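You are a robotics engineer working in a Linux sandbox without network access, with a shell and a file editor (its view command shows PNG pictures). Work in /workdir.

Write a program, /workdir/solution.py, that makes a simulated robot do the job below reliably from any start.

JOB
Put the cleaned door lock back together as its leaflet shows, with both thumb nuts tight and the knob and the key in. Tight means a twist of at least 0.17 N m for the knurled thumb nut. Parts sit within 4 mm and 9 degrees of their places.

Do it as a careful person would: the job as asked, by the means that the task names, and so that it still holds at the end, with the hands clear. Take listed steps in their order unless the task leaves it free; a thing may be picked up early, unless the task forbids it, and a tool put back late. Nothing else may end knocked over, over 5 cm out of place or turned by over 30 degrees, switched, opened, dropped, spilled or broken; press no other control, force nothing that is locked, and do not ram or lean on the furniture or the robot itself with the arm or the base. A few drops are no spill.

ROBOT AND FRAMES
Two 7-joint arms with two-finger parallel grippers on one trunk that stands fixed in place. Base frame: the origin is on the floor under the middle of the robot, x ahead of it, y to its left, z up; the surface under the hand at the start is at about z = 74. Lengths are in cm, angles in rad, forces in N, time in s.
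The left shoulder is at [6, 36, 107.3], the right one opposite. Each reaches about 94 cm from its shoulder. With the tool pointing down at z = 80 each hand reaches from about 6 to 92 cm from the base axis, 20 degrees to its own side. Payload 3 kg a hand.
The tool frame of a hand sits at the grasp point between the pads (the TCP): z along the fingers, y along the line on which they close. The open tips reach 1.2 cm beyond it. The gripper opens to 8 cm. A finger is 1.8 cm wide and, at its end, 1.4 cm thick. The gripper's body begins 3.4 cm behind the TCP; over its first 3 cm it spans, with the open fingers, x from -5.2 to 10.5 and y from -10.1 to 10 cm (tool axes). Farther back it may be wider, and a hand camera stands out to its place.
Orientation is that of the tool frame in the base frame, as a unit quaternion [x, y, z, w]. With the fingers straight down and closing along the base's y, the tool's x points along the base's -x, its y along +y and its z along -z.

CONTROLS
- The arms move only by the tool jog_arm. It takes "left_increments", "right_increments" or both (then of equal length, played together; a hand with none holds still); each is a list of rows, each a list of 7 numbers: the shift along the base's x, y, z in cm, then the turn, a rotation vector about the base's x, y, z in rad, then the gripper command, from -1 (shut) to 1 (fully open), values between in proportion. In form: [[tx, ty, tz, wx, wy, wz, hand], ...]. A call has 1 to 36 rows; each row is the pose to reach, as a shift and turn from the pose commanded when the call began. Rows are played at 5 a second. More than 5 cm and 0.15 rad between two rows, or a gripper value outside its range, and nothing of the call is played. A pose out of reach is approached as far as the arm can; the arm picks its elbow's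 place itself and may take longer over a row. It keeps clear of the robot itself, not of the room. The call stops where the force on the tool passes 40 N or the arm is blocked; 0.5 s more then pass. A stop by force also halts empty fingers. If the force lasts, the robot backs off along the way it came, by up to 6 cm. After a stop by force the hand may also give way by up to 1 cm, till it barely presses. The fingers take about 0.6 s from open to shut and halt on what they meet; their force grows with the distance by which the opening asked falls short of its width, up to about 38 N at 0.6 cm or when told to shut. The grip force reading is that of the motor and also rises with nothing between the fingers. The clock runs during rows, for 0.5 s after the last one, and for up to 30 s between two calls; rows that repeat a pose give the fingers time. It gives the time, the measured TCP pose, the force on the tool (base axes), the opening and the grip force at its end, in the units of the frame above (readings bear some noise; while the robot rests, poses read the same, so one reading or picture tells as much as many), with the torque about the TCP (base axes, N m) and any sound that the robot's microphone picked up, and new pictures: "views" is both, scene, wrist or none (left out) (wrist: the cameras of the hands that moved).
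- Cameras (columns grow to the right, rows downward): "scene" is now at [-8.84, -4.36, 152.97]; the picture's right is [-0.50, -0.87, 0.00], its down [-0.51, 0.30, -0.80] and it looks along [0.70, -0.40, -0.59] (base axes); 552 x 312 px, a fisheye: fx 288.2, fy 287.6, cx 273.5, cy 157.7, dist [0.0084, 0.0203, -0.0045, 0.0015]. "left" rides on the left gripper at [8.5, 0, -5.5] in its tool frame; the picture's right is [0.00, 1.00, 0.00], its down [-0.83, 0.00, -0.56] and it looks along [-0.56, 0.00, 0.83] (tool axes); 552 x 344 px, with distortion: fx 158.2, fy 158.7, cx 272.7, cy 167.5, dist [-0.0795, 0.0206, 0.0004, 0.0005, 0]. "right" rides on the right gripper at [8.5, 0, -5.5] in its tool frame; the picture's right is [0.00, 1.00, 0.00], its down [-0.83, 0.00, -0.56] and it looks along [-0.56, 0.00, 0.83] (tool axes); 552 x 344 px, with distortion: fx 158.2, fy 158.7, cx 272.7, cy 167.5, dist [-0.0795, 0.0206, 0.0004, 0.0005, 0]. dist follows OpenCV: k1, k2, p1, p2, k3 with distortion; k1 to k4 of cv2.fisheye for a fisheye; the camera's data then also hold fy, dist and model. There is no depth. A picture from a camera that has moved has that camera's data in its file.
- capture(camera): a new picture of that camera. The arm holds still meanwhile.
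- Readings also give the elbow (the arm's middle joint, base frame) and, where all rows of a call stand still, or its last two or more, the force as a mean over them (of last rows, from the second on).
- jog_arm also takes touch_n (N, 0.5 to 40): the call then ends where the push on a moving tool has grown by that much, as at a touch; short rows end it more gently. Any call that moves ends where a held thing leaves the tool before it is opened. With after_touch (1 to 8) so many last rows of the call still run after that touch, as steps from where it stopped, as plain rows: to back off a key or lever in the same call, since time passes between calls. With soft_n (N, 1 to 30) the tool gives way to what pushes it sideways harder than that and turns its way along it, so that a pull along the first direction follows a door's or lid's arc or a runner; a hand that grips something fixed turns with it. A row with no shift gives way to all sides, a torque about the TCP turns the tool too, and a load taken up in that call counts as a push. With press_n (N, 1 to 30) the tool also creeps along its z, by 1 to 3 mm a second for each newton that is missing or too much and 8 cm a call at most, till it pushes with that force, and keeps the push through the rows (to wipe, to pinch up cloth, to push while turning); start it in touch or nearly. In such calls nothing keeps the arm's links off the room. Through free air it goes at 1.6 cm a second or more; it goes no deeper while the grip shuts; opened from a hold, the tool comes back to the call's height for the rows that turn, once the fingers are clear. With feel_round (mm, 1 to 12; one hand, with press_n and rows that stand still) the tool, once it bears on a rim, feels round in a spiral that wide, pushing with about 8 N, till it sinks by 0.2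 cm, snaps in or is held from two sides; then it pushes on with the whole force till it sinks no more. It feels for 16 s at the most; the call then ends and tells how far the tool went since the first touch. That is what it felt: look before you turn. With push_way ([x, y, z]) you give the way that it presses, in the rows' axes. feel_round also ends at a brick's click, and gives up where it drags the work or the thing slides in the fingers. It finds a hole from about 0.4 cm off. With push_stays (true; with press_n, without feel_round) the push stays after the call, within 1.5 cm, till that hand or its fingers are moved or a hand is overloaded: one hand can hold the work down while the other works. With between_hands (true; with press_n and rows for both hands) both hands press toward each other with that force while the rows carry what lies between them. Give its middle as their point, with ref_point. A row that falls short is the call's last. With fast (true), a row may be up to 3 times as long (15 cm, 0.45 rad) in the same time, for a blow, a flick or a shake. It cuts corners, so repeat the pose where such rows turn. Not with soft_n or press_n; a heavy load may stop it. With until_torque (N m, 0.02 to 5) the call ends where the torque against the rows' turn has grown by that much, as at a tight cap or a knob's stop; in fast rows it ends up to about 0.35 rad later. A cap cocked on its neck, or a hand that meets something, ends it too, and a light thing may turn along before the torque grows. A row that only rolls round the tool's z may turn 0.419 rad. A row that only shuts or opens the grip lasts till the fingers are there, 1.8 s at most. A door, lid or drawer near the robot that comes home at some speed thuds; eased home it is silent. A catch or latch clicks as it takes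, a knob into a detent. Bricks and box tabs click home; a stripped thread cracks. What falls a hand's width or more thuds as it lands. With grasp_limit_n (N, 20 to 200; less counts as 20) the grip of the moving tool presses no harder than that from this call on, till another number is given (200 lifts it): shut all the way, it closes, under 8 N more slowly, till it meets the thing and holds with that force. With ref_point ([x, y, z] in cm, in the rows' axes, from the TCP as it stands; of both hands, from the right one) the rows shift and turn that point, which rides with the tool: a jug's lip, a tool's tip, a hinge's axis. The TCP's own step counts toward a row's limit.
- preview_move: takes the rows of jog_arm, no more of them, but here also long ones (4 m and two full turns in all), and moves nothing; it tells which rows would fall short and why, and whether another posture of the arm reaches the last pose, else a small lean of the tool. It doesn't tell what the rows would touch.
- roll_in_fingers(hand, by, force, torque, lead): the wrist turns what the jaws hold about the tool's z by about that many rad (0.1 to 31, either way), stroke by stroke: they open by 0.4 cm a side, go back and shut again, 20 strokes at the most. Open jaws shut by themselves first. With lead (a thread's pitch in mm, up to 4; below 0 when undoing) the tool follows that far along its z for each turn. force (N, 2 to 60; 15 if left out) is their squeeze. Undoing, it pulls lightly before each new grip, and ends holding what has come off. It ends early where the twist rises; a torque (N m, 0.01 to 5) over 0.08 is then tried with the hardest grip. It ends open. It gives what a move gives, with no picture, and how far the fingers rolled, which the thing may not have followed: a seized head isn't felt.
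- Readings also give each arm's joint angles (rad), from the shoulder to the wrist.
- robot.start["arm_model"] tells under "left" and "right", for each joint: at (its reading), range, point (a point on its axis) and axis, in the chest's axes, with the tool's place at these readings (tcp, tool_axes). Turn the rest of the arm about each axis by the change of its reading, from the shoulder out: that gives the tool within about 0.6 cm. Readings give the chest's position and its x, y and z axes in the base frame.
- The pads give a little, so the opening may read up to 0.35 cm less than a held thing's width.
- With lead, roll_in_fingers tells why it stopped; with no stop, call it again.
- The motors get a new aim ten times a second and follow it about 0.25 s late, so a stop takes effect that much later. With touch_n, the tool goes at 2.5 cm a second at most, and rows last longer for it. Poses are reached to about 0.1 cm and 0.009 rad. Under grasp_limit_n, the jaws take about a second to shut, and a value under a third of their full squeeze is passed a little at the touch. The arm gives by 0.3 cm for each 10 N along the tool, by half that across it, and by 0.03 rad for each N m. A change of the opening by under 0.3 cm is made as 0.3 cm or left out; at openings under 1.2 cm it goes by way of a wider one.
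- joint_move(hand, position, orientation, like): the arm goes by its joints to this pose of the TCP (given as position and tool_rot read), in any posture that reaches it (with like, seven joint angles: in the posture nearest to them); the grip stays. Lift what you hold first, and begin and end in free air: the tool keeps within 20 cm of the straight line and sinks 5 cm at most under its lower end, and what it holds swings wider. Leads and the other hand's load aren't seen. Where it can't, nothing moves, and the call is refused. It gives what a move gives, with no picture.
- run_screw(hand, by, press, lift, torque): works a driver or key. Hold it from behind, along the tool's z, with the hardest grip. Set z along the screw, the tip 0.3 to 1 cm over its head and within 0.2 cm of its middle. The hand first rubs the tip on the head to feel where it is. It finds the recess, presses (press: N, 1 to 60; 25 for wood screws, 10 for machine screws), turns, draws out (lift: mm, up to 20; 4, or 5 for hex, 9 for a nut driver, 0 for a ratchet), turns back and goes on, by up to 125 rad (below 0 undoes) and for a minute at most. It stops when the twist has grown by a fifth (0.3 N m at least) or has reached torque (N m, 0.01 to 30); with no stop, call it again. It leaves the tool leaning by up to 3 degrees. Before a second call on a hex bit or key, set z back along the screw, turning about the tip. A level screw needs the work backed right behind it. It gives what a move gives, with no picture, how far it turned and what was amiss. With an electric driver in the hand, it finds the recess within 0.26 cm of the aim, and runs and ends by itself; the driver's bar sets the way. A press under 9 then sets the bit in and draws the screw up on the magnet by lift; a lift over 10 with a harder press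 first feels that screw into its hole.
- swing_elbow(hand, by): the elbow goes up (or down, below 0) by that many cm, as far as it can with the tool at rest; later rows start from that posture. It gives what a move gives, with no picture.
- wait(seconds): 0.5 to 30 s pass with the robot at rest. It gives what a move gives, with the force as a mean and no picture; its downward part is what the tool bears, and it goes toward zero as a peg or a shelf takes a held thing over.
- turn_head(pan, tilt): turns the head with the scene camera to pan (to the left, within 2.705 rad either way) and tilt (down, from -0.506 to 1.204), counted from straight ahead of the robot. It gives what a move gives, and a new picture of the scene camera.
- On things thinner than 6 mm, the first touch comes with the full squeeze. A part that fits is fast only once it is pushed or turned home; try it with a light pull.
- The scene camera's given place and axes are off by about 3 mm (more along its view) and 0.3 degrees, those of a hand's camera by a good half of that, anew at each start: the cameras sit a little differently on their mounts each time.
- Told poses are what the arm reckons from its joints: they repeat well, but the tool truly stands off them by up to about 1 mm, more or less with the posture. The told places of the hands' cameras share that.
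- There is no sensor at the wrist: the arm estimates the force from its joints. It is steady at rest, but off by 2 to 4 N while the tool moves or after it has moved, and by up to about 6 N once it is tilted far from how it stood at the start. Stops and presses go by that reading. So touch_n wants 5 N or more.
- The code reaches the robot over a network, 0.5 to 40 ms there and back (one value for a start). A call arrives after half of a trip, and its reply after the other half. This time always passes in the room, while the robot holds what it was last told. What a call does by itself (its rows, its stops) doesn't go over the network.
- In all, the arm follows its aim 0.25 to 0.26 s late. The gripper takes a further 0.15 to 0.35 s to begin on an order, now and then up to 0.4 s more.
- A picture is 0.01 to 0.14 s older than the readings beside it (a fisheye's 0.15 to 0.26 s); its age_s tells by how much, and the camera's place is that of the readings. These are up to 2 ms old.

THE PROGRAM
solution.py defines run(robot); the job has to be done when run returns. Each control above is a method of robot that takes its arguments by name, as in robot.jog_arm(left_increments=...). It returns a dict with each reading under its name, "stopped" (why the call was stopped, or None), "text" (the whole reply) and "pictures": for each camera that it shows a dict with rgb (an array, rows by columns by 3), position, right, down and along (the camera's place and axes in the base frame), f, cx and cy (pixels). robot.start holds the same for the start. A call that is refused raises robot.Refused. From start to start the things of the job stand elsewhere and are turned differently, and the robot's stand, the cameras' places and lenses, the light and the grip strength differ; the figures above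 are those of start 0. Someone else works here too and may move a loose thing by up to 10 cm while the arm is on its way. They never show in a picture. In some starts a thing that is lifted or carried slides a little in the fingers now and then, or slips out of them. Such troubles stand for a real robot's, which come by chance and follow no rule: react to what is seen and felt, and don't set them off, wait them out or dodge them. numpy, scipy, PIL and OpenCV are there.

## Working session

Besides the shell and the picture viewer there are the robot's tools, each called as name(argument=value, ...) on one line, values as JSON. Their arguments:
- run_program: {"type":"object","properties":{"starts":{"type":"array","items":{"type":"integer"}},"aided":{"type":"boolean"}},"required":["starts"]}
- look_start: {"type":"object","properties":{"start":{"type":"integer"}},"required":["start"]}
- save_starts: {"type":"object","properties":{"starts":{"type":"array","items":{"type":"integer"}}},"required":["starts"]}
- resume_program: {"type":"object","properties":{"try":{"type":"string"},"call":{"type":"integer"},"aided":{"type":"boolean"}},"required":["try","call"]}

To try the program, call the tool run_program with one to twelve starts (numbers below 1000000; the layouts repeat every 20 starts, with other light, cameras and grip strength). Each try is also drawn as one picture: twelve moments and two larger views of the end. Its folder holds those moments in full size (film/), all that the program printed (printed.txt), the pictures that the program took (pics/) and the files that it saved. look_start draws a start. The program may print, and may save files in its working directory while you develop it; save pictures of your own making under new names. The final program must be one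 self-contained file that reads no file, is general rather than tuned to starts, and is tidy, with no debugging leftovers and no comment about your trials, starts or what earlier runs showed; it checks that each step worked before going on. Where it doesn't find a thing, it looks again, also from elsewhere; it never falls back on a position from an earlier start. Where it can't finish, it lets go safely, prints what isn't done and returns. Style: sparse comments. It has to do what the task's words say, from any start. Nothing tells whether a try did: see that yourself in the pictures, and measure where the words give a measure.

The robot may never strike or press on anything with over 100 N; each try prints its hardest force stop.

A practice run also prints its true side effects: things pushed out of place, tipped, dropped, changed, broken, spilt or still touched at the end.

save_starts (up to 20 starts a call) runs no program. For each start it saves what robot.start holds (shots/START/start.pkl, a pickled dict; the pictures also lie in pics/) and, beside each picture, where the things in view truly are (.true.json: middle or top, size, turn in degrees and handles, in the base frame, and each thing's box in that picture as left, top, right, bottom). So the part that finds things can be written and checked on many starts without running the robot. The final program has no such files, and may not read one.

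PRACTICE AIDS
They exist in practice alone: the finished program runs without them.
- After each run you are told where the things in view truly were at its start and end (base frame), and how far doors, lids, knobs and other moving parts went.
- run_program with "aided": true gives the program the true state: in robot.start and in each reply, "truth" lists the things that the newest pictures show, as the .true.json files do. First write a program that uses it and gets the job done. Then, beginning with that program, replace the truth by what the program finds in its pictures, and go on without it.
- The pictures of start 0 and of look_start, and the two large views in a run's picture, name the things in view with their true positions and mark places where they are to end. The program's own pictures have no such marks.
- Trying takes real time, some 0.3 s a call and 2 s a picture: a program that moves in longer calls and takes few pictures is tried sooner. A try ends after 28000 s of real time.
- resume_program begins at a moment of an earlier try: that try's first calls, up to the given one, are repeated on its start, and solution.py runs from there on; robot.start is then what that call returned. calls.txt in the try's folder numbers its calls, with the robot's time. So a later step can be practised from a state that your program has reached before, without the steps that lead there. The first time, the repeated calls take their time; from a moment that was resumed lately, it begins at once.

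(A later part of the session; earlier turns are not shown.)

View /workdir/tmp/a.png

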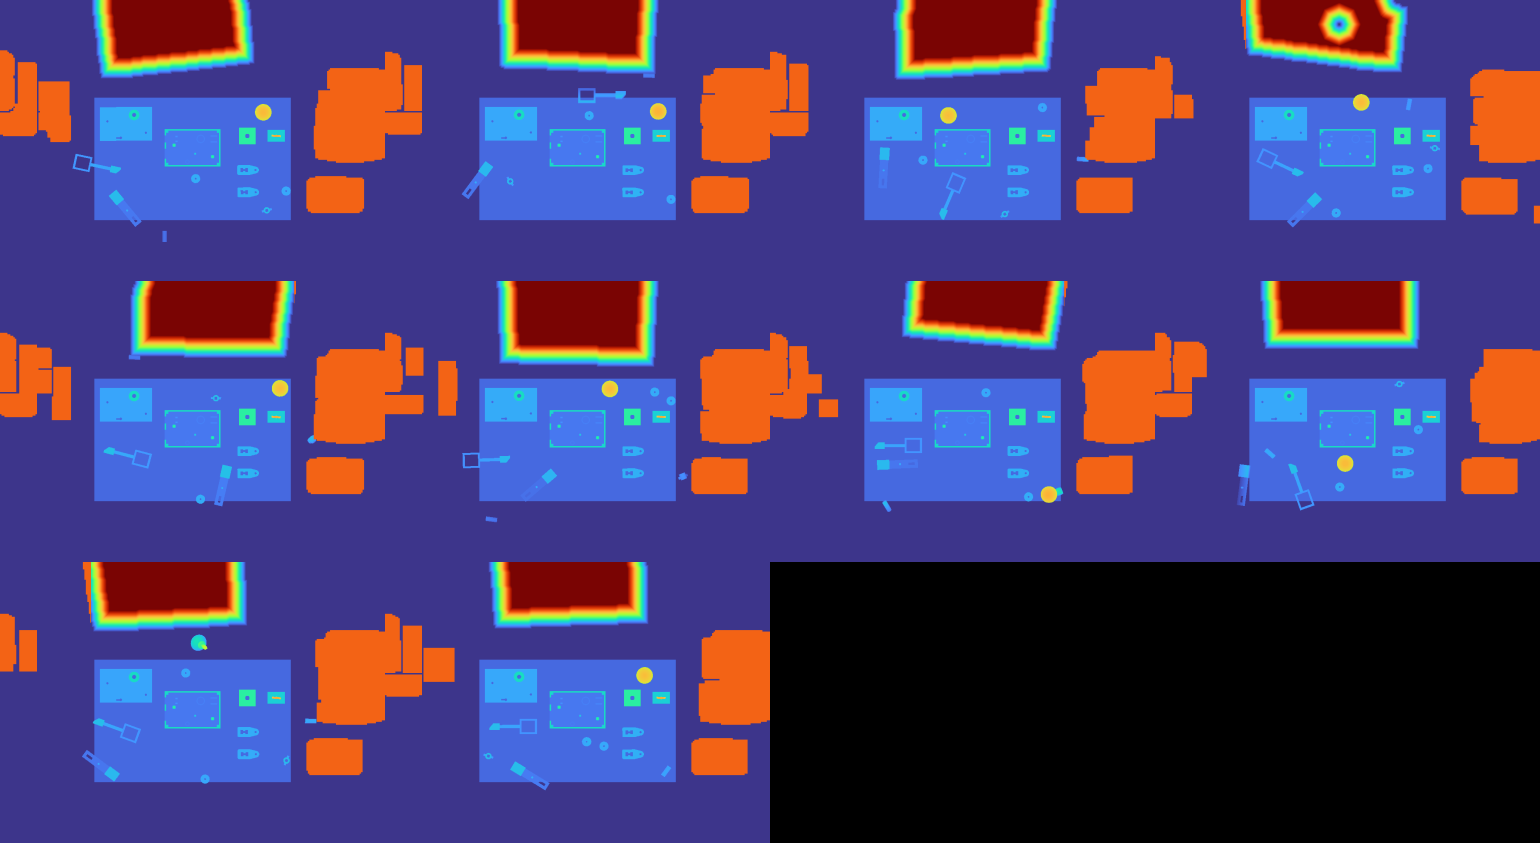

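```bash
cd /workdir && ls -la src dev && wc -l src/*.py
```

```text
dev:
total 124
drwxr-xr-x 2 agent agent 4096 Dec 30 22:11 .
drwxr-xr-x 9 agent agent 4096 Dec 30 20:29 ..
-rw-r--r-- 1 agent agent 2520 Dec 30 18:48 base.py
-rw-r--r-- 1 agent agent  288 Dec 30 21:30 build.py
-rw-r--r-- 1 agent agent 1874 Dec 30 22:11 data.py
-rw-r--r-- 1 agent agent 1265 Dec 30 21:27 lay.py
-rw-r--r-- 1 agent agent 1809 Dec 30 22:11 lib.py
-rw-r--r-- 1 agent agent 1649 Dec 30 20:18 m_case.py
-rw-r--r-- 1 agent agent  437 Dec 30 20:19 m_case2.py
-rw-r--r-- 1 agent agent 3021 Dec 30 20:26 m_parts.py
-rw-r--r-- 1 agent agent 6247 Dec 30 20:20 meas.py
-rw-r--r-- 1 agent agent 3746 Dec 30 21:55 p_collect.py
-rw-r--r-- 1 agent agent  878 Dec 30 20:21 p_hand.py
-rw-r--r-- 1 agent agent  657 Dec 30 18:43 p_leaf.py
-rw-r--r-- 1 agent agent 1724 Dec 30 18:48 p_tour.py
-rw-r--r-- 1 agent agent  761 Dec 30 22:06 stat.py
-rw-r--r-- 1 agent agent  319 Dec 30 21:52 t2.py
-rw-r--r-- 1 agent agent  488 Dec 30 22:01 t3.py
-rw-r--r-- 1 agent agent 1839 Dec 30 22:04 t4.py
-rw-r--r-- 1 agent agent 1115 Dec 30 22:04 t5.py
-rw-r--r-- 1 agent agent 1189 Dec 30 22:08 t6.py
-rw-r--r-- 1 agent agent  978 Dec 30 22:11 t7.py
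-rw-r--r-- 1 agent agent  418 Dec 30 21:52 t_cal.py
-rw-r--r-- 1 agent agent 2926 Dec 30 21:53 t_col.py
-rw-r--r-- 1 agent agent 1244 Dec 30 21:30 t_fit.py
-rw-r--r-- 1 agent agent  475 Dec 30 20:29 t_ik.py
-rw-r--r-- 1 agent agent  727 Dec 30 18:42 tab.py
-rw-r--r-- 1 agent agent 1122 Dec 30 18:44 util.py
-rw-r--r-- 1 agent agent  361 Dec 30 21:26 v1.py
-rw-r--r-- 1 agent agent  180 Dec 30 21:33 v2.py

src:
total 64
drwxr-xr-x 2 agent agent  4096 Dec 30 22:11 .
drwxr-xr-x 9 agent agent  4096 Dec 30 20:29 ..
-rw-r--r-- 1 agent agent 10396 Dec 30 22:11 a_geometry.py
-rw-r--r-- 1 agent agent  3386 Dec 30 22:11 b_shapes.py
-rw-r--r-- 1 agent agent 10327 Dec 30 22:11 c_vision.py
-rw-r--r-- 1 agent agent  3736 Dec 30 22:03 c_w_search.py
-rw-r--r-- 1 agent agent  6402 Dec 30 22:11 d_arm.py
-rw-r--r-- 1 agent agent  5796 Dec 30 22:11 e_parts.py
-rw-r--r-- 1 agent agent  7052 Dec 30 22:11 f_scene.py
  269 src/a_geometry.py
   55 src/b_shapes.py
  188 src/c_vision.py
   61 src/c_w_search.py
  135 src/d_arm.py
   96 src/e_parts.py
  131 src/f_scene.py
  935 total
```

```bash
cd /workdir && cat src/a_geometry.py src/b_shapes.py
```

```text
"""Reassemble the door lock in the order of its leaflet. Lengths are in cm, poses are 4x4 matrices."""
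import itertools
from functools import cache, cached_property

import cv2
import numpy as np
from scipy import ndimage
from scipy.spatial import cKDTree
from scipy.spatial.transform import Rotation

X, Y, Z = np.eye(3)
rad = np.radians


class Trouble(Exception):
    """A step can't be carried out as planned."""


def unit(v):
    return v / (np.linalg.norm(v, axis=-1, keepdims=True) + 1e-12)


def turn(vector):
    return cv2.Rodrigues(np.asarray(vector, float))[0]


def rotvec(matrix):
    return Rotation.from_matrix(matrix[:3, :3]).as_rotvec()


def frame(origin=(0, 0, 0), axes=np.eye(3)):
    pose = np.eye(4)
    pose[:3, :3], pose[:3, 3] = axes, origin
    return pose


def inv(pose):
    return frame(-pose[:3, 3] @ pose[:3, :3], pose[:3, :3].T)


def apply(pose, points):
    return np.asarray(points, float) @ pose[:3, :3].T + pose[:3, 3]


def shifted(pose, by):
    return frame(pose[:3, 3] + by, pose[:3, :3])


def twisted(pose, twist, about):
    axes = turn(twist[3:])
    return frame(about + twist[:3] + axes @ (pose[:3, 3] - about), axes @ pose[:3, :3])


def twist_between(a, b):
    return np.r_[b[:3, 3] - a[:3, 3], rotvec(b @ inv(a))]


def angle(a, b):
    return np.arccos(np.clip(unit(a) @ unit(b), -1, 1))


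def aligning(a, b):
    """The shortest turn that takes direction a to b."""
    axis = np.cross(a, b)
    if np.linalg.norm(axis) < 1e-9:
        axis = np.cross(a, [0.6, 0.8, 0.1])
    return turn(unit(axis) * angle(a, b))


def tool_axes(yaw, pitch=0.0):
    """Fingers down, the camera facing the way of yaw; pitch raises the camera's side."""
    return turn(Z * yaw) @ turn(Y * pitch) @ np.diag([-1.0, 1, -1])


def box(x0, x1, y0, y1):
    return np.array([[x0, y0], [x1, y0], [x1, y1], [x0, y1]], float)


def disc(x, y, radius):
    return np.array([x, y, radius], float)


def mirrored(*half):
    return np.array([*half, *[(x, -y) for x, y in half[::-1]]], float)


def within(ring, x, y):
    if ring.ndim == 1:
        return np.hypot(x - ring[0], y - ring[1]) < ring[2]
    inside = False
    for (ax, ay), (bx, by) in zip(ring, np.roll(ring, -1, 0)):
        if ay != by:
            inside = inside ^ (((ay > y) != (by > y)) & (x < (bx - ax) * (y - ay) / (by - ay) + ax))
    return inside


def line(a, b, spacing):
    count = max(2, int(np.linalg.norm(b - a) / spacing))
    return a + (np.arange(count)[:, None] + 0.5) / count * (b - a), np.tile(unit(b - a), (count, 1))


def circle(centre, u, v, spacing):
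    count = max(8, int(2 * np.pi * np.linalg.norm(u) / spacing))
    a = np.arange(count)[:, None] * 2 * np.pi / count
    return centre + np.cos(a) * u + np.sin(a) * v, unit(np.cos(a) * v - np.sin(a) * u)


class Prism:
    """An outline with holes, extruded along one of the axes."""

    def __init__(self, low, high, *rings, axis=2):
        self.low, self.high, self.rings = low, high, rings
        self.order = [i for i in range(3) if i != axis] + [axis]
        self.back = np.argsort(self.order)

    def bounds(self):
        ring = self.rings[0]
        flat = ring if ring.ndim == 2 else ring[:2] + [[-ring[2]], [ring[2]]]
        return np.array([[*flat.min(0), self.low], [*flat.max(0), self.high]])[:, self.back]

    def holds(self, *xyz):
        x, y, z = (xyz[i] for i in self.order)
        inside = within(self.rings[0], x, y)
        for hole in self.rings[1:]:
            inside = inside & ~within(hole, x, y)
        return inside & (z > self.low) & (z < self.high)

    def upright(self, x, y, spacing):
        return line(np.array([x, y, self.low]), np.array([x, y, self.high]), spacing)

    def creases(self, spacing):
        found = []
        for ring, z in itertools.product(self.rings, (self.low, self.high)):
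            if ring.ndim == 1:
                found.append(circle(np.array([*ring[:2], z]), X * ring[2], Y * ring[2], spacing))
                continue
            corners = np.c_[ring, np.full(len(ring), z)]
            for before, a, b in zip(np.roll(corners, 1, 0), corners, np.roll(corners, -1, 0)):
                found.append(line(a, b, spacing))
                if z == self.low and angle(a - before, b - a) > 0.6:
                    found.append(self.upright(*a[:2], spacing))
        return [(p[:, self.back], t[:, self.back]) for p, t in found]

    def contours(self, eye, spacing):
        ring = self.rings[0]
        if ring.ndim == 2:
            return []
        dx, dy = eye[self.order][:2] - ring[:2]
        if np.hypot(dx, dy) <= ring[2]:
            return []
        sides = np.arctan2(dy, dx) + np.arccos(ring[2] / np.hypot(dx, dy)) * np.array([1, -1])
        found = [self.upright(ring[0] + ring[2] * np.cos(a), ring[1] + ring[2] * np.sin(a), spacing) for a in sides]
        return [(p[:, self.back], t[:, self.back]) for p, t in found]


class Ball:
    def __init__(self, centre, radii):
        self.centre, self.radii = np.array(centre, float), np.array(radii, float)

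    def bounds(self):
        return np.array([self.centre - self.radii, self.centre + self.radii])

    def holds(self, *xyz):
        return sum(((v - c) / r) ** 2 for v, c, r in zip(xyz, self.centre, self.radii)) < 1

    def creases(self, spacing):
        return []

    def contours(self, eye, spacing):
        eye = (eye - self.centre) / self.radii
        u = unit(np.cross(eye, [0.6, 0.8, 0.1])) * np.sqrt(1 - 1 / (eye @ eye))
        points, tangents = circle(eye / (eye @ eye), u, np.cross(unit(eye), u), spacing / self.radii.max())
        return [(self.centre + points * self.radii, unit(tangents * self.radii))]


class Shape:
    """A union of solids, which tells its visible edges and what it hides."""

    def __init__(self, *solids, spacing=0.08, cell=0.04):
        self.solids, self.spacing, self.cell = solids, spacing, cell
        corners = np.vstack([solid.bounds() for solid in solids])
        self.low, self.high = corners.min(0), corners.max(0)
        self.centre, self.radius = (self.low + self.high) / 2, np.linalg.norm(self.high - self.low) / 2
        self.origin = self.low - 2.5 * cell

    def holds(self, x, y, z):
        return np.any(np.broadcast_arrays(*[solid.holds(x, y, z) for solid in self.solids]), axis=0)

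    @cached_property
    def filled(self):
        return self.holds(*np.ix_(*[np.arange(a, b + 3 * self.cell, self.cell) for a, b in zip(self.origin, self.high)]))

    @cached_property
    def core(self):
        return ndimage.binary_erosion(self.filled)

    @cached_property
    def shell(self):
        return self.origin + self.cell * np.argwhere(self.filled & ~self.core)

    @cached_property
    def skin(self):
        points = np.random.default_rng(0).permutation(self.shell)
        return points[np.sort(np.unique(np.floor(points / (2.5 * self.spacing)), axis=0, return_index=True)[1])]

    @cached_property
    def probes(self):
        """A few points of the skin, from the centre; their normals; and whether there is room in front of them."""
        points, around = self.skin[:160], np.array(list(itertools.product((-2, 0, 2), repeat=3)))
        cells = np.rint((points - self.origin) / self.cell).astype(int)
        normals = unit(-1.0 * self.filled[tuple((cells[:, None] + around).transpose(2, 0, 1))] @ around)
        return points - self.centre, normals, self.tree.query(points + 0.55 * normals)[0] > 0.45

    @cached_property
    def tree(self):
        return cKDTree(self.skin)

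    @cached_property
    def creases(self):
        found = [piece for solid in self.solids for piece in solid.creases(self.spacing)]
        points, tangents = (np.vstack(column) for column in zip(*found))
        u = unit(np.cross(tangents, np.where(np.abs(tangents[:, 2:]) > 0.9, X, Z)))
        around = [self.holds(*(points + 0.02 * (np.cos(a) * u + np.sin(a) * np.cross(tangents, u))).T)
                  for a in (np.arange(12) + 0.5) * np.pi / 6]
        keep = ~np.isin(np.sum(around, 0), (0, 6, 12))
        return points[keep], tangents[keep]

    def hides(self, points, eye):
        rays = unit(eye - points) + 1e-9
        a, b = (self.low - points) / rays, (self.high - points) / rays
        enter, leave = np.maximum(np.minimum(a, b).max(1), self.cell), np.maximum(a, b).min(1)
        leave = np.minimum(leave, np.linalg.norm(eye - points, axis=1))
        hidden, met = np.zeros(len(points), bool), np.flatnonzero(leave > enter)
        if len(met):
            count = int(np.clip((leave - enter)[met].max() / (2 * self.cell), 8, 70))
            along = enter[met, None] + (leave - enter)[met, None] * (np.arange(count) + 0.5) / count
            cells = np.rint((points[met, None] + along[..., None] * rays[met, None] - self.origin) / self.cell)
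            hidden[met] = self.core[tuple(cells.astype(int).transpose(2, 0, 1))].any(1)
        return hidden

    def edges(self, eye):
        found = [self.creases] + [piece for solid in self.solids for piece in solid.contours(eye, self.spacing)]
        points, tangents = (np.vstack(column) for column in zip(*found))
        seen = ~self.hides(points, eye)
        return points[seen], tangents[seen]


def hand_boxes(opening):
    """The hand as boxes (low corner, high corner) in the tool frame; the first six are the fingers."""
    half = opening / 2
    finger = [((-0.9, half, -0.6), (0.9, half + 1.4, 1.2)), ((-1.0, half, -1.3), (1.0, half + 1.9, -0.6)),
              ((-1.05, half, -3.4), (1.05, half + 2.65, -1.3))]
    other = [((a[0], -b[1], a[2]), (b[0], -a[1], b[2])) for a, b in finger]
    return np.array(finger + other + [
        ((-2.2, -10.2, -4.5), (2.2, 10.2, -3.4)), ((-3.0, -10.4, -10.0), (3.0, 10.4, -4.5)),
        ((-5.3, -1.9, -8.5), (-2.7, 1.9, -4.4)), ((2.7, -1.0, -10.0), (7.5, 1.0, -6.5)),
        ((-5.5, -5.5, -28.0), (5.5, 5.5, -10.0)), ((7.4, -1.9, -9.0), (11.0, 1.9, -4.6))])


@cache
def hand_points(opening):
    """Points all over the fingers, and all over the rest of the hand."""
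    def faces(low, high, spacing):
        lines = [np.linspace(a, b, int(np.ceil((b - a) / spacing)) + 1) for a, b in zip(low, high)]
        points = np.stack(np.meshgrid(*lines), -1).reshape(-1, 3)
        return points[np.any((points == low) | (points == high), 1)]

    boxes = hand_boxes(opening)
    return np.vstack([faces(*b, 0.3) for b in boxes[:6]]), np.vstack([faces(*b, 0.9) for b in boxes[6:]])


# The lock's frame lies under the middle of the case, with the bolts' heads toward -x and the latch at +y.
FLOOR, LEDGE, RIM, STUD_TOP = 0.3, 2.0, 2.3, 3.0
STUDS = ((-5.0, 0.7), (5.4, -2.4))
PIN, HUB, KEYHOLE = (0.7, -1.6), (2.2, 2.4), (-1.4, -3.8)
TABLE, HOME = -0.9, np.eye(4)
KNOB_HOLDER, KEY_HOLDER = (14.8, 3.2), (22.6, 3.2)

CASE = Shape(
    Prism(0, FLOOR, box(-7.5, 7.5, -5, 5)),
    Prism(FLOOR, RIM, np.array([(-7.5, -3.0), (-7.5, -5), (7.5, -5), (7.5, 5), (-7.5, 5), (-7.5, 3.4), (-7.15, 3.4),
                                (-7.15, 4.65), (7.15, 4.65), (7.15, -4.65), (-7.15, -4.65), (-7.15, -3.0)])),
    Prism(FLOOR, RIM, box(-7.5, -7.15, -0.2, 1.4)),
    *[Prism(FLOOR, LEDGE, box(6.58, 7.15, 4.05, 4.65) * signs) for signs in itertools.product((1, -1), (1, -1))],
    *[Prism(FLOOR, LEDGE, disc(*stud, 0.47)) for stud in STUDS],
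    *[Prism(LEDGE, STUD_TOP - 0.1, disc(*stud, 0.29)) for stud in STUDS],
    Prism(FLOOR, 1.75, disc(*PIN, 0.27)),
    Prism(FLOOR, 0.43, disc(*HUB, 1.1), disc(*HUB, 0.9)),
    Prism(FLOOR, 0.4, disc(*KEYHOLE, 0.6), disc(*KEYHOLE, 0.42)),
    *[Prism(FLOOR, 0.7, box(-4.6, -4.1, 2.4 + 0.48 * s, 2.4 + 0.82 * s)) for s in (1, -1)],
    *[Prism(FLOOR, 0.55, box(4.9, 6.6, 2.4 + 0.63 * s, 2.4 + 0.92 * s)) for s in (1, -1)],
    spacing=0.12, cell=0.05)
DEAD_BOLT = Shape(
    Prism(0, 1.55, box(-5.5, -2.2, -1.28, 1.28)),
    Prism(0, 0.3, box(-2.2, 5.47, -1.1, 1.1), box(2.88, 4.72, -0.36, 0.36)),
    Prism(0.3, 1.23, disc(0.67, 0, 0.25)), spacing=0.1)
LEVER = Shape(Prism(
    0, 0.35, mirrored((-2.9, 1.0), (-2.82, 1.19), (-2.62, 1.28), (0.45, 1.28), (2.28, 0.83), (2.62, 0.62), (2.86, 0.2)),
    disc(1.98, 0, 0.33), mirrored((-2.1, 0.57), (-1.32, 0.57), (-1.32, 0.28), (-0.82, 0.28), (-0.82, 0.57), (-0.05, 0.57))))
LATCH = Shape(
    Prism(0, 1.55, np.array([(-6.4, -0.88), (-6.4, -0.35), (-5.33, 0.88), (-3.67, 0.88), (-3.67, -0.88)])),
    Prism(0, 1.07, box(-3.67, 1.77, -0.4, 0.4)),
    Prism(0, 0.82, box(1.77, 6.38, -2.02, 2.02), box(2.2, 5.83, -1.59, 1.59)), spacing=0.1)
FOLLOWER = Shape(
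    Prism(0, 1.58, disc(0, 0, 0.82), box(-0.4, 0.4, -0.4, 0.4)),
    *[Prism(0.38, 1.0, box(-0.25, 0.25, 0.7 * s, 1.35 * s)) for s in (1, -1)], spacing=0.06)
SPRING = Shape(Prism(-1.5, 1.5, disc(0, 0.6, 0.58), axis=0), spacing=0.06)
COVER = Shape(
    Prism(0, 0.28, box(-7.04, 7.04, -4.53, 4.53), *[disc(*stud, 0.33) for stud in STUDS], disc(*HUB, 0.57),
          disc(*KEYHOLE, 0.38), box(-2.68, -1.7, KEYHOLE[1] - 0.22, KEYHOLE[1] + 0.22)),
    Prism(0.28, 1.4, disc(*HUB, 1.39), disc(*HUB, 0.57)), spacing=0.12, cell=0.05)
NUT = Shape(Prism(0, 0.43, disc(0, 0, 0.72), disc(0, 0, 0.28)), Prism(0.43, 1.3, disc(0, 0, 1.19), disc(0, 0, 0.28)),
            spacing=0.06)
KEY = Shape(
    Prism(0, 4.6, disc(0, 0, 0.28)),
    Prism(-0.22, 0.22, disc(0, 5.6, 1.2), disc(0, 5.6, 0.72), axis=1),
    Prism(-0.12, 0.12, box(-1.2, -0.2, 0.3, 1.2), axis=1), spacing=0.06)
KNOB = Shape(
    Prism(0, 2.55, box(-0.35, 0.35, -0.35, 0.35)), Prism(2.55, 2.95, disc(0, 0, 1.03)),
    Prism(2.95, 3.8, disc(0, 0, 0.8)), Ball((0, 0, 4.95), (2.2, 2.2, 1.45)), spacing=0.06)
HOLDERS = Shape(
    Prism(0, 3.0, box(-2.2, 2.2, -2.2, 2.2) + KNOB_HOLDER, disc(*KNOB_HOLDER, 0.6)),
    Prism(0, 2.0, box(-2.35, 2.35, -1.6, 1.6) + KEY_HOLDER), spacing=0.12, cell=0.08)
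BOARD = Shape(Prism(TABLE, 0, box(-26.5, 26.5, -19.5, 13.5)), spacing=0.16, cell=0.15)
```

```bash
cd /workdir && cat src/c_vision.py src/c_w_search.py
```

```text
MATERIALS = ("brass", "copper", "blue", "steel", "black", "table")


def ramp(value, low, high):
    return np.clip((value - low) / (high - low), 0, 1)


class View:
    """A picture from a hand's camera, with the state of that hand."""

    def __init__(self, picture, arm):
        self.arm, self.told_tool, self.hand = arm, arm.told, hand_boxes(arm.width)
        self.rgb, self.lens = picture["rgb"], picture["dist"]
        self.focal, self.middle = np.array([picture["f"], picture["fy"]]), np.array([picture["cx"], picture["cy"]])
        axes = Rotation.from_matrix(np.c_[picture["right"], picture["down"], picture["along"]]).as_matrix()
        self.told = frame(picture["position"], axes)

    @property
    def pose(self):
        return inv(self.arm.origin) @ self.told @ self.arm.mount

    @property
    def tool(self):
        return inv(self.arm.origin) @ self.told_tool

    @property
    def eye(self):
        return self.pose[:3, 3]

    def project(self, points):
        local = apply(inv(self.pose), points)
        x, y = (np.clip(local[..., i] / np.maximum(local[..., 2], 1e-3), -3, 3) for i in (0, 1))
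        k1, k2, p1, p2, k3 = self.lens
        square = x * x + y * y
        scale = 1 + square * (k1 + square * (k2 + square * k3))
        return self.middle + self.focal * np.stack([x * scale + 2 * p1 * x * y + p2 * (square + 2 * x * x),
                                                    y * scale + 2 * p2 * x * y + p1 * (square + 2 * y * y)], -1)

    def frames(self, pixels):
        return np.all((pixels > 3) & (pixels < [self.rgb.shape[1] - 4, 0.8 * self.rgb.shape[0]]), -1)

    def behind_fingers(self, points):
        start = apply(inv(self.tool), points)[:, None]
        rays = apply(inv(self.tool), self.eye) - start + 1e-9
        a, b = (self.hand[:6, 0] - 0.1 - start) / rays, (self.hand[:6, 1] + 0.1 - start) / rays
        return np.any(np.maximum(np.minimum(a, b).max(2), 0) < np.maximum(a, b).min(2), 1)

    @cached_property
    def features(self):
        red, green, blue = np.sqrt(cv2.GaussianBlur(self.rgb.astype(np.float32), (0, 0), 0.5) / 255 + 0.02).T
        return np.ascontiguousarray(np.array([(red + green + blue) / 3, 1.5 * (red - green), 1.5 * (green - blue)]).T)

    @cached_property
    def unblocked(self):
        mask = np.ones(self.rgb.shape[:2], np.float32)
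        for low, high in self.hand[:6]:
            corners = self.project(apply(self.tool, list(itertools.product(*zip(low - 0.15, high + 0.15)))))
            cv2.fillConvexPoly(mask, cv2.convexHull(np.int32(corners)), 0)
        mask[int(0.8 * len(mask)):] = mask[:2] = mask[:, :2] = mask[:, -2:] = 0
        return mask

    @cached_property
    def colours(self):
        """How much each pixel looks like each of MATERIALS, judged against the wood; last, whether it counts."""
        red, green, blue = np.log(cv2.GaussianBlur(self.rgb.astype(np.float32), (0, 0), 0.7) + 8).transpose(2, 0, 1)
        tones, wood = np.dstack([red - green, green - blue, green]), np.array([0.15, 0.3, 4.9])
        for width in (0.14, 0.08):
            alike = np.all(np.abs(tones - wood) < [0.7 * width, width, 1.2], 2) & (self.unblocked > 0)
            wood = np.median(tones[alike], 0) if alike.sum() > 500 else wood
        warm, yellow, light = (tones - np.float32(wood)).transpose(2, 0, 1)
        grey, blued = ramp(0.54 * warm - 0.84 * yellow, 0.05, 0.12), ramp(-yellow, 0.36, 0.46)
        brass = np.minimum(ramp(yellow, 0.12, 0.28), ramp(yellow - 2 * warm, -0.05, 0.15))
        table = ramp(-warm, 0.08, 0.14) * ramp(warm, -0.42, -0.34) * (1 - grey) * (1 - blued) * (1 - brass)
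        maps = dict(table=table, brass=brass, copper=ramp(warm - 0.4 * yellow, 0.14, 0.24), blue=blued,
                    steel=grey * (1 - blued) * ramp(light, -1.0, -0.6), black=grey * (1 - blued) * ramp(-light, 0.2, 0.6))
        return np.dstack([maps[name] for name in MATERIALS] + [np.ones_like(grey)]) * self.unblocked[..., None]

    def outline(self, shape, pose, others):
        """The points of a shape's edges that this view should show, and the normals to them in the picture."""
        points, tangents = shape.edges(apply(inv(pose), self.eye))
        placed = apply(pose, points)
        pixels = self.project(placed)
        along = self.project(apply(pose, points + 0.01 * tangents)) - pixels
        seen = self.frames(pixels) & (np.linalg.norm(along, axis=1) > 0.02) & ~self.behind_fingers(placed)
        for other, at in others:
            seen[seen] = ~other.hides(apply(inv(at), placed[seen]), apply(inv(at), self.eye))
        return points[seen], unit(along[seen])[:, ::-1] * [-1, 1]

    def nearest_edges(self, pixels, normals, reach):
        """How far along each normal the picture has an edge, and how strong it is, from 0 to 1."""
        steps = np.arange(-reach - 1, reach + 1.01, 0.5)
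        spots = pixels[:, None] + steps[:, None] * normals[:, None]
        profile = sum(sample(self.features, spots + side * normals[:, None, ::-1] * [-1, 1], cv2.INTER_CUBIC)
                      for side in (-1, 0, 1)) / 3
        slope = np.linalg.norm(profile[:, 2:] - profile[:, :-2], axis=2)
        before, at, after, steps = slope[:, :-2], slope[:, 1:-1], slope[:, 2:], steps[2:-2]
        merit = ((at >= before) & (at >= after)) * np.minimum(at, 0.08) ** 0.7 * np.exp(-1.4 * (steps / reach) ** 2)
        best = np.arange(len(pixels)), merit.argmax(1)
        offset = steps[best[1]] + 0.25 * (before - after)[best] / np.minimum((before - 2 * at + after)[best], -1e-6)
        found = merit[best] > 0
        return offset * found, np.clip((at[best] - 0.008) / 0.04, 0, 1) * found


def sample(image, pixels, interpolation=cv2.INTER_LINEAR):
    flat = pixels.reshape(-1, 2).astype(np.float32)
    rows = np.resize(flat, (len(flat) // 1000 + 1, 1000, 2))
    values = cv2.remap(image, rows, None, interpolation, borderMode=cv2.BORDER_REPLICATE)
    return values.reshape(-1, *image.shape[2:])[:len(flat)].reshape(pixels.shape[:-1] + image.shape[2:])


FREE = np.array([3, 3, 3, 1, 1, 1.0])
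UPRIGHT = np.array([3, 3, 3, 1e-5, 1e-5, 1])
LEVEL = np.array([3, 3, 1e-5, 1e-5, 1e-5, 1])
MOUNT_PLAY = np.array([0.2, 0.2, 0.2, 0.004, 0.004, 0.004])


def fit(shape, pose, views, play=FREE, axes=np.eye(3), others=(), reaches=(4, 3, 2, 1.5, 1.5), calibrate=None):
    """Moves a shape till its edges lie on those in the views; returns its pose and the share of edges that do.

    play is the doubt in the pose, as shifts along and turns about axes. calibrate is an arm whose camera is fitted too.
    """
    basis = np.kron(np.eye(2), axes)
    doubt = np.r_[play, MOUNT_PLAY] if calibrate else play
    gone, support = np.zeros(len(doubt)), 0.0
    for reach in reaches:
        matches = []
        for view in views:
            points, normals = view.outline(shape, pose, others)
            if len(points):
                pixels = view.project(apply(pose, points))
                offsets, strength = view.nearest_edges(pixels, normals, reach)
                matches.append((view, points, normals, pixels + offsets[:, None] * normals, strength))
        if not matches:
            return pose, 0.0
        for _ in range(3):
            centre, rows, errors = apply(pose, shape.centre), [], []
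            for view, points, normals, targets, _ in matches:
                placed = apply(pose, points)
                pixels = view.project(placed)
                slope = np.sum((view.project(placed + 0.01 * np.eye(3)[:, None]) - pixels) * normals, 2).T / 0.01
                row = np.c_[slope, np.cross(placed - centre, slope)] @ basis
                if calibrate:
                    own = np.c_[slope, np.cross(placed - view.eye, slope)] @ np.kron(np.eye(2), view.pose[:3, :3])
                    row = np.c_[row, -own]
                rows.append(row * doubt)
                errors.append(np.sum((targets - pixels) * normals, 1))
            rows, errors = np.vstack(rows), np.concatenate(errors)
            strength = np.concatenate([match[4] for match in matches])
            weighted = rows.T * strength ** 2 / (1 + (4 * errors / reach) ** 2)
            step = np.linalg.solve(weighted @ rows + np.eye(len(doubt)), weighted @ errors - gone)
            gone += step
            pose = twisted(pose, basis @ (step * doubt)[:6], centre)
            if calibrate:
                calibrate.mount = calibrate.mount @ twisted(np.eye(4), (step * doubt)[6:], np.zeros(3))
        support = float(np.mean(strength * np.exp(-(errors / 0.7) ** 2)))
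    return pose, support


def calibrate(arm, views):
    """Finds how a hand's camera sits on its mount, and where the lock is, from views of the empty case."""
    results = []
    for shift in np.vstack([np.zeros(3), 0.35 * np.eye(3), -0.35 * np.eye(3)]):
        arm.mount = frame(shift)
        results.append((*fit(CASE, HOME, views, LEVEL, reaches=(6, 4, 3, 2), calibrate=arm), arm.mount))
    lock, _, arm.mount = max(results, key=lambda result: result[1])
    lock, support = fit(CASE, lock, views, LEVEL, reaches=(2, 1.5, 1.5), calibrate=arm)
    arm.origin = arm.origin @ lock
    return support


def find_case(view, span=45, cell=0.25):
    """The pose of the case in a view from above, and how sure that is: a dark rim with light around it."""
    line = np.arange(-span, span, cell)
    grid = np.stack(np.meshgrid(line, line, [RIM / 2], indexing="ij"), -1)[:, :, 0]
    dark = sample(view.colours[..., MATERIALS.index("black")], view.project(grid))
    near = np.stack(np.meshgrid(*[np.arange(-11, 11.1, cell)] * 2, indexing="ij"), -1)
    guesses = []
    for yaw in np.arange(0, np.pi, rad(6)):
        out = (np.abs(near @ turn(Z * yaw)[:2, :2]) - CASE.high[:2]).max(2)
        rim, around = (out < 0) & (out > -0.8), (out > 0.8) & (out < 2)
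        response = cv2.filter2D(dark, -1, rim / rim.sum() - around / around.sum())
        for at in np.argwhere((response > 0.3) & (response == ndimage.maximum_filter(response, 25))):
            guesses.append((response[tuple(at)], grid[tuple(at)] * [1, 1, 0], yaw))
    guesses = sorted(guesses, key=lambda guess: -guess[0])[:8]
    return max((fit(CASE, frame(spot, turn(Z * (yaw + flip))), [view], LEVEL, reaches=(5, 4, 3, 2, 1.5))
                for _, spot, yaw in guesses for flip in (0, np.pi)), key=lambda result: result[1], default=(HOME, 0))


class Hull:
    """How much each cell of a block of space shows one material in all the views."""

    def __init__(self, views, material, low, high, cell):
        self.low, self.cell = low, cell
        self.grid = np.stack(np.meshgrid(*[np.arange(a, b, cell) for a, b in zip(low, high)], indexing="ij"), -1)
        shown, counted = sum(sample(view.colours[..., [MATERIALS.index(material), -1]], view.project(self.grid))
                             for view in views).transpose(3, 0, 1, 2)
        self.values = (shown / np.maximum(counted, min(len(views), 2))) ** 2

    def at(self, points):
        return ndimage.map_coordinates(self.values, np.moveaxis((points - self.low) / self.cell, -1, 0), order=1)

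    def clear(self, shape, pose):
        """Takes out what a thing that is known already accounts for."""
        cells = np.rint((apply(pose, shape.skin) - self.low) / self.cell).astype(int)
        cells = cells[np.all((cells[:, :2] >= 0) & (cells[:, :2] < self.values.shape[:2]), 1)]
        taken = np.zeros(self.values.shape[:2], bool)
        taken[cells[:, 0], cells[:, 1]] = True
        self.values[ndimage.binary_dilation(taken, iterations=round(0.5 / self.cell))] = 0

    def match(self, shape, axes, centres):
        """For many poses at once: the material on the shape's upper side, less that just beside it."""
        points, normals, beside = shape.probes
        up = axes[:, 2] @ normals.T
        inside, outside = (self.at(centres[:, None] + (points + gap * normals) @ axes.transpose(0, 2, 1))
                           for gap in (-0.1, 0.55))
        return (np.average(inside, 1, np.maximum(up, 0) + 0.1)
                - 0.8 * np.average(outside, 1, beside * (1 - up ** 2) + 1e-6))

    def search(self, shape, ground, allowed, count=600):
        """Likely poses of the shape, the best first. ground gives the height under points."""
        rng = np.random.default_rng(0)
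        top = self.values.max(2)
        odds = (top * (1.05 - ndimage.uniform_filter(top, round(7 / self.cell))) ** 2 * allowed(self.grid[:, :, 0])).ravel()
        spots = self.grid[:, :, 0].reshape(-1, 3)[rng.choice(len(odds), count, p=(odds + 1e-9) / (odds + 1e-9).sum())]
        spots[:, 2] = rng.choice([0, 0, 1], count)
        odd = rng.random(count) < 0.5
        turns = Rotation.from_rotvec(Z * rng.uniform(0, 2 * np.pi, (count, 1)))
        turns = turns * Rotation.from_rotvec(odd[:, None] * rng.normal(size=(count, 3)) * rng.choice([0.4, 1.5], (count, 1)))

        def rate(turns, spots):
            axes, centres = turns.as_matrix(), spots * [1, 1, 0]
            placed = centres[:, None] + shape.probes[0] @ axes.transpose(0, 2, 1)
            centres[:, 2] = (ground(placed) - placed[..., 2]).max(1) + spots[:, 2]
            return self.match(shape, axes, centres) - 0.06 * spots[:, 2] - 0.06 * odd - ~allowed(centres), centres

        merit, centres = rate(turns, spots)
        for size in np.geomspace(1, 0.12, 30):
            spin = size * rng.normal(size=(count, 3)) * np.where(odd[:, None], 1, Z) * min(0.6, 1.6 / shape.radius)
            new_turns = Rotation.from_rotvec(spin) * turns
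            new_spots = spots + size * rng.normal(size=(count, 3)) * (0.4 + 0.15 * shape.radius) * [1, 1, 0.4]
            new_spots[:, 2] = np.clip(new_spots[:, 2], 0, 2.5)
            new_merit, new_centres = rate(new_turns, new_spots)
            better = new_merit > merit
            turns[better], spots[better] = new_turns[better], new_spots[better]
            merit[better], centres[better] = new_merit[better], new_centres[better]
        order = np.argsort(-merit)
        return [frame(centre - axes @ shape.centre, axes) for centre, axes in zip(centres[order], turns.as_matrix()[order])]
```

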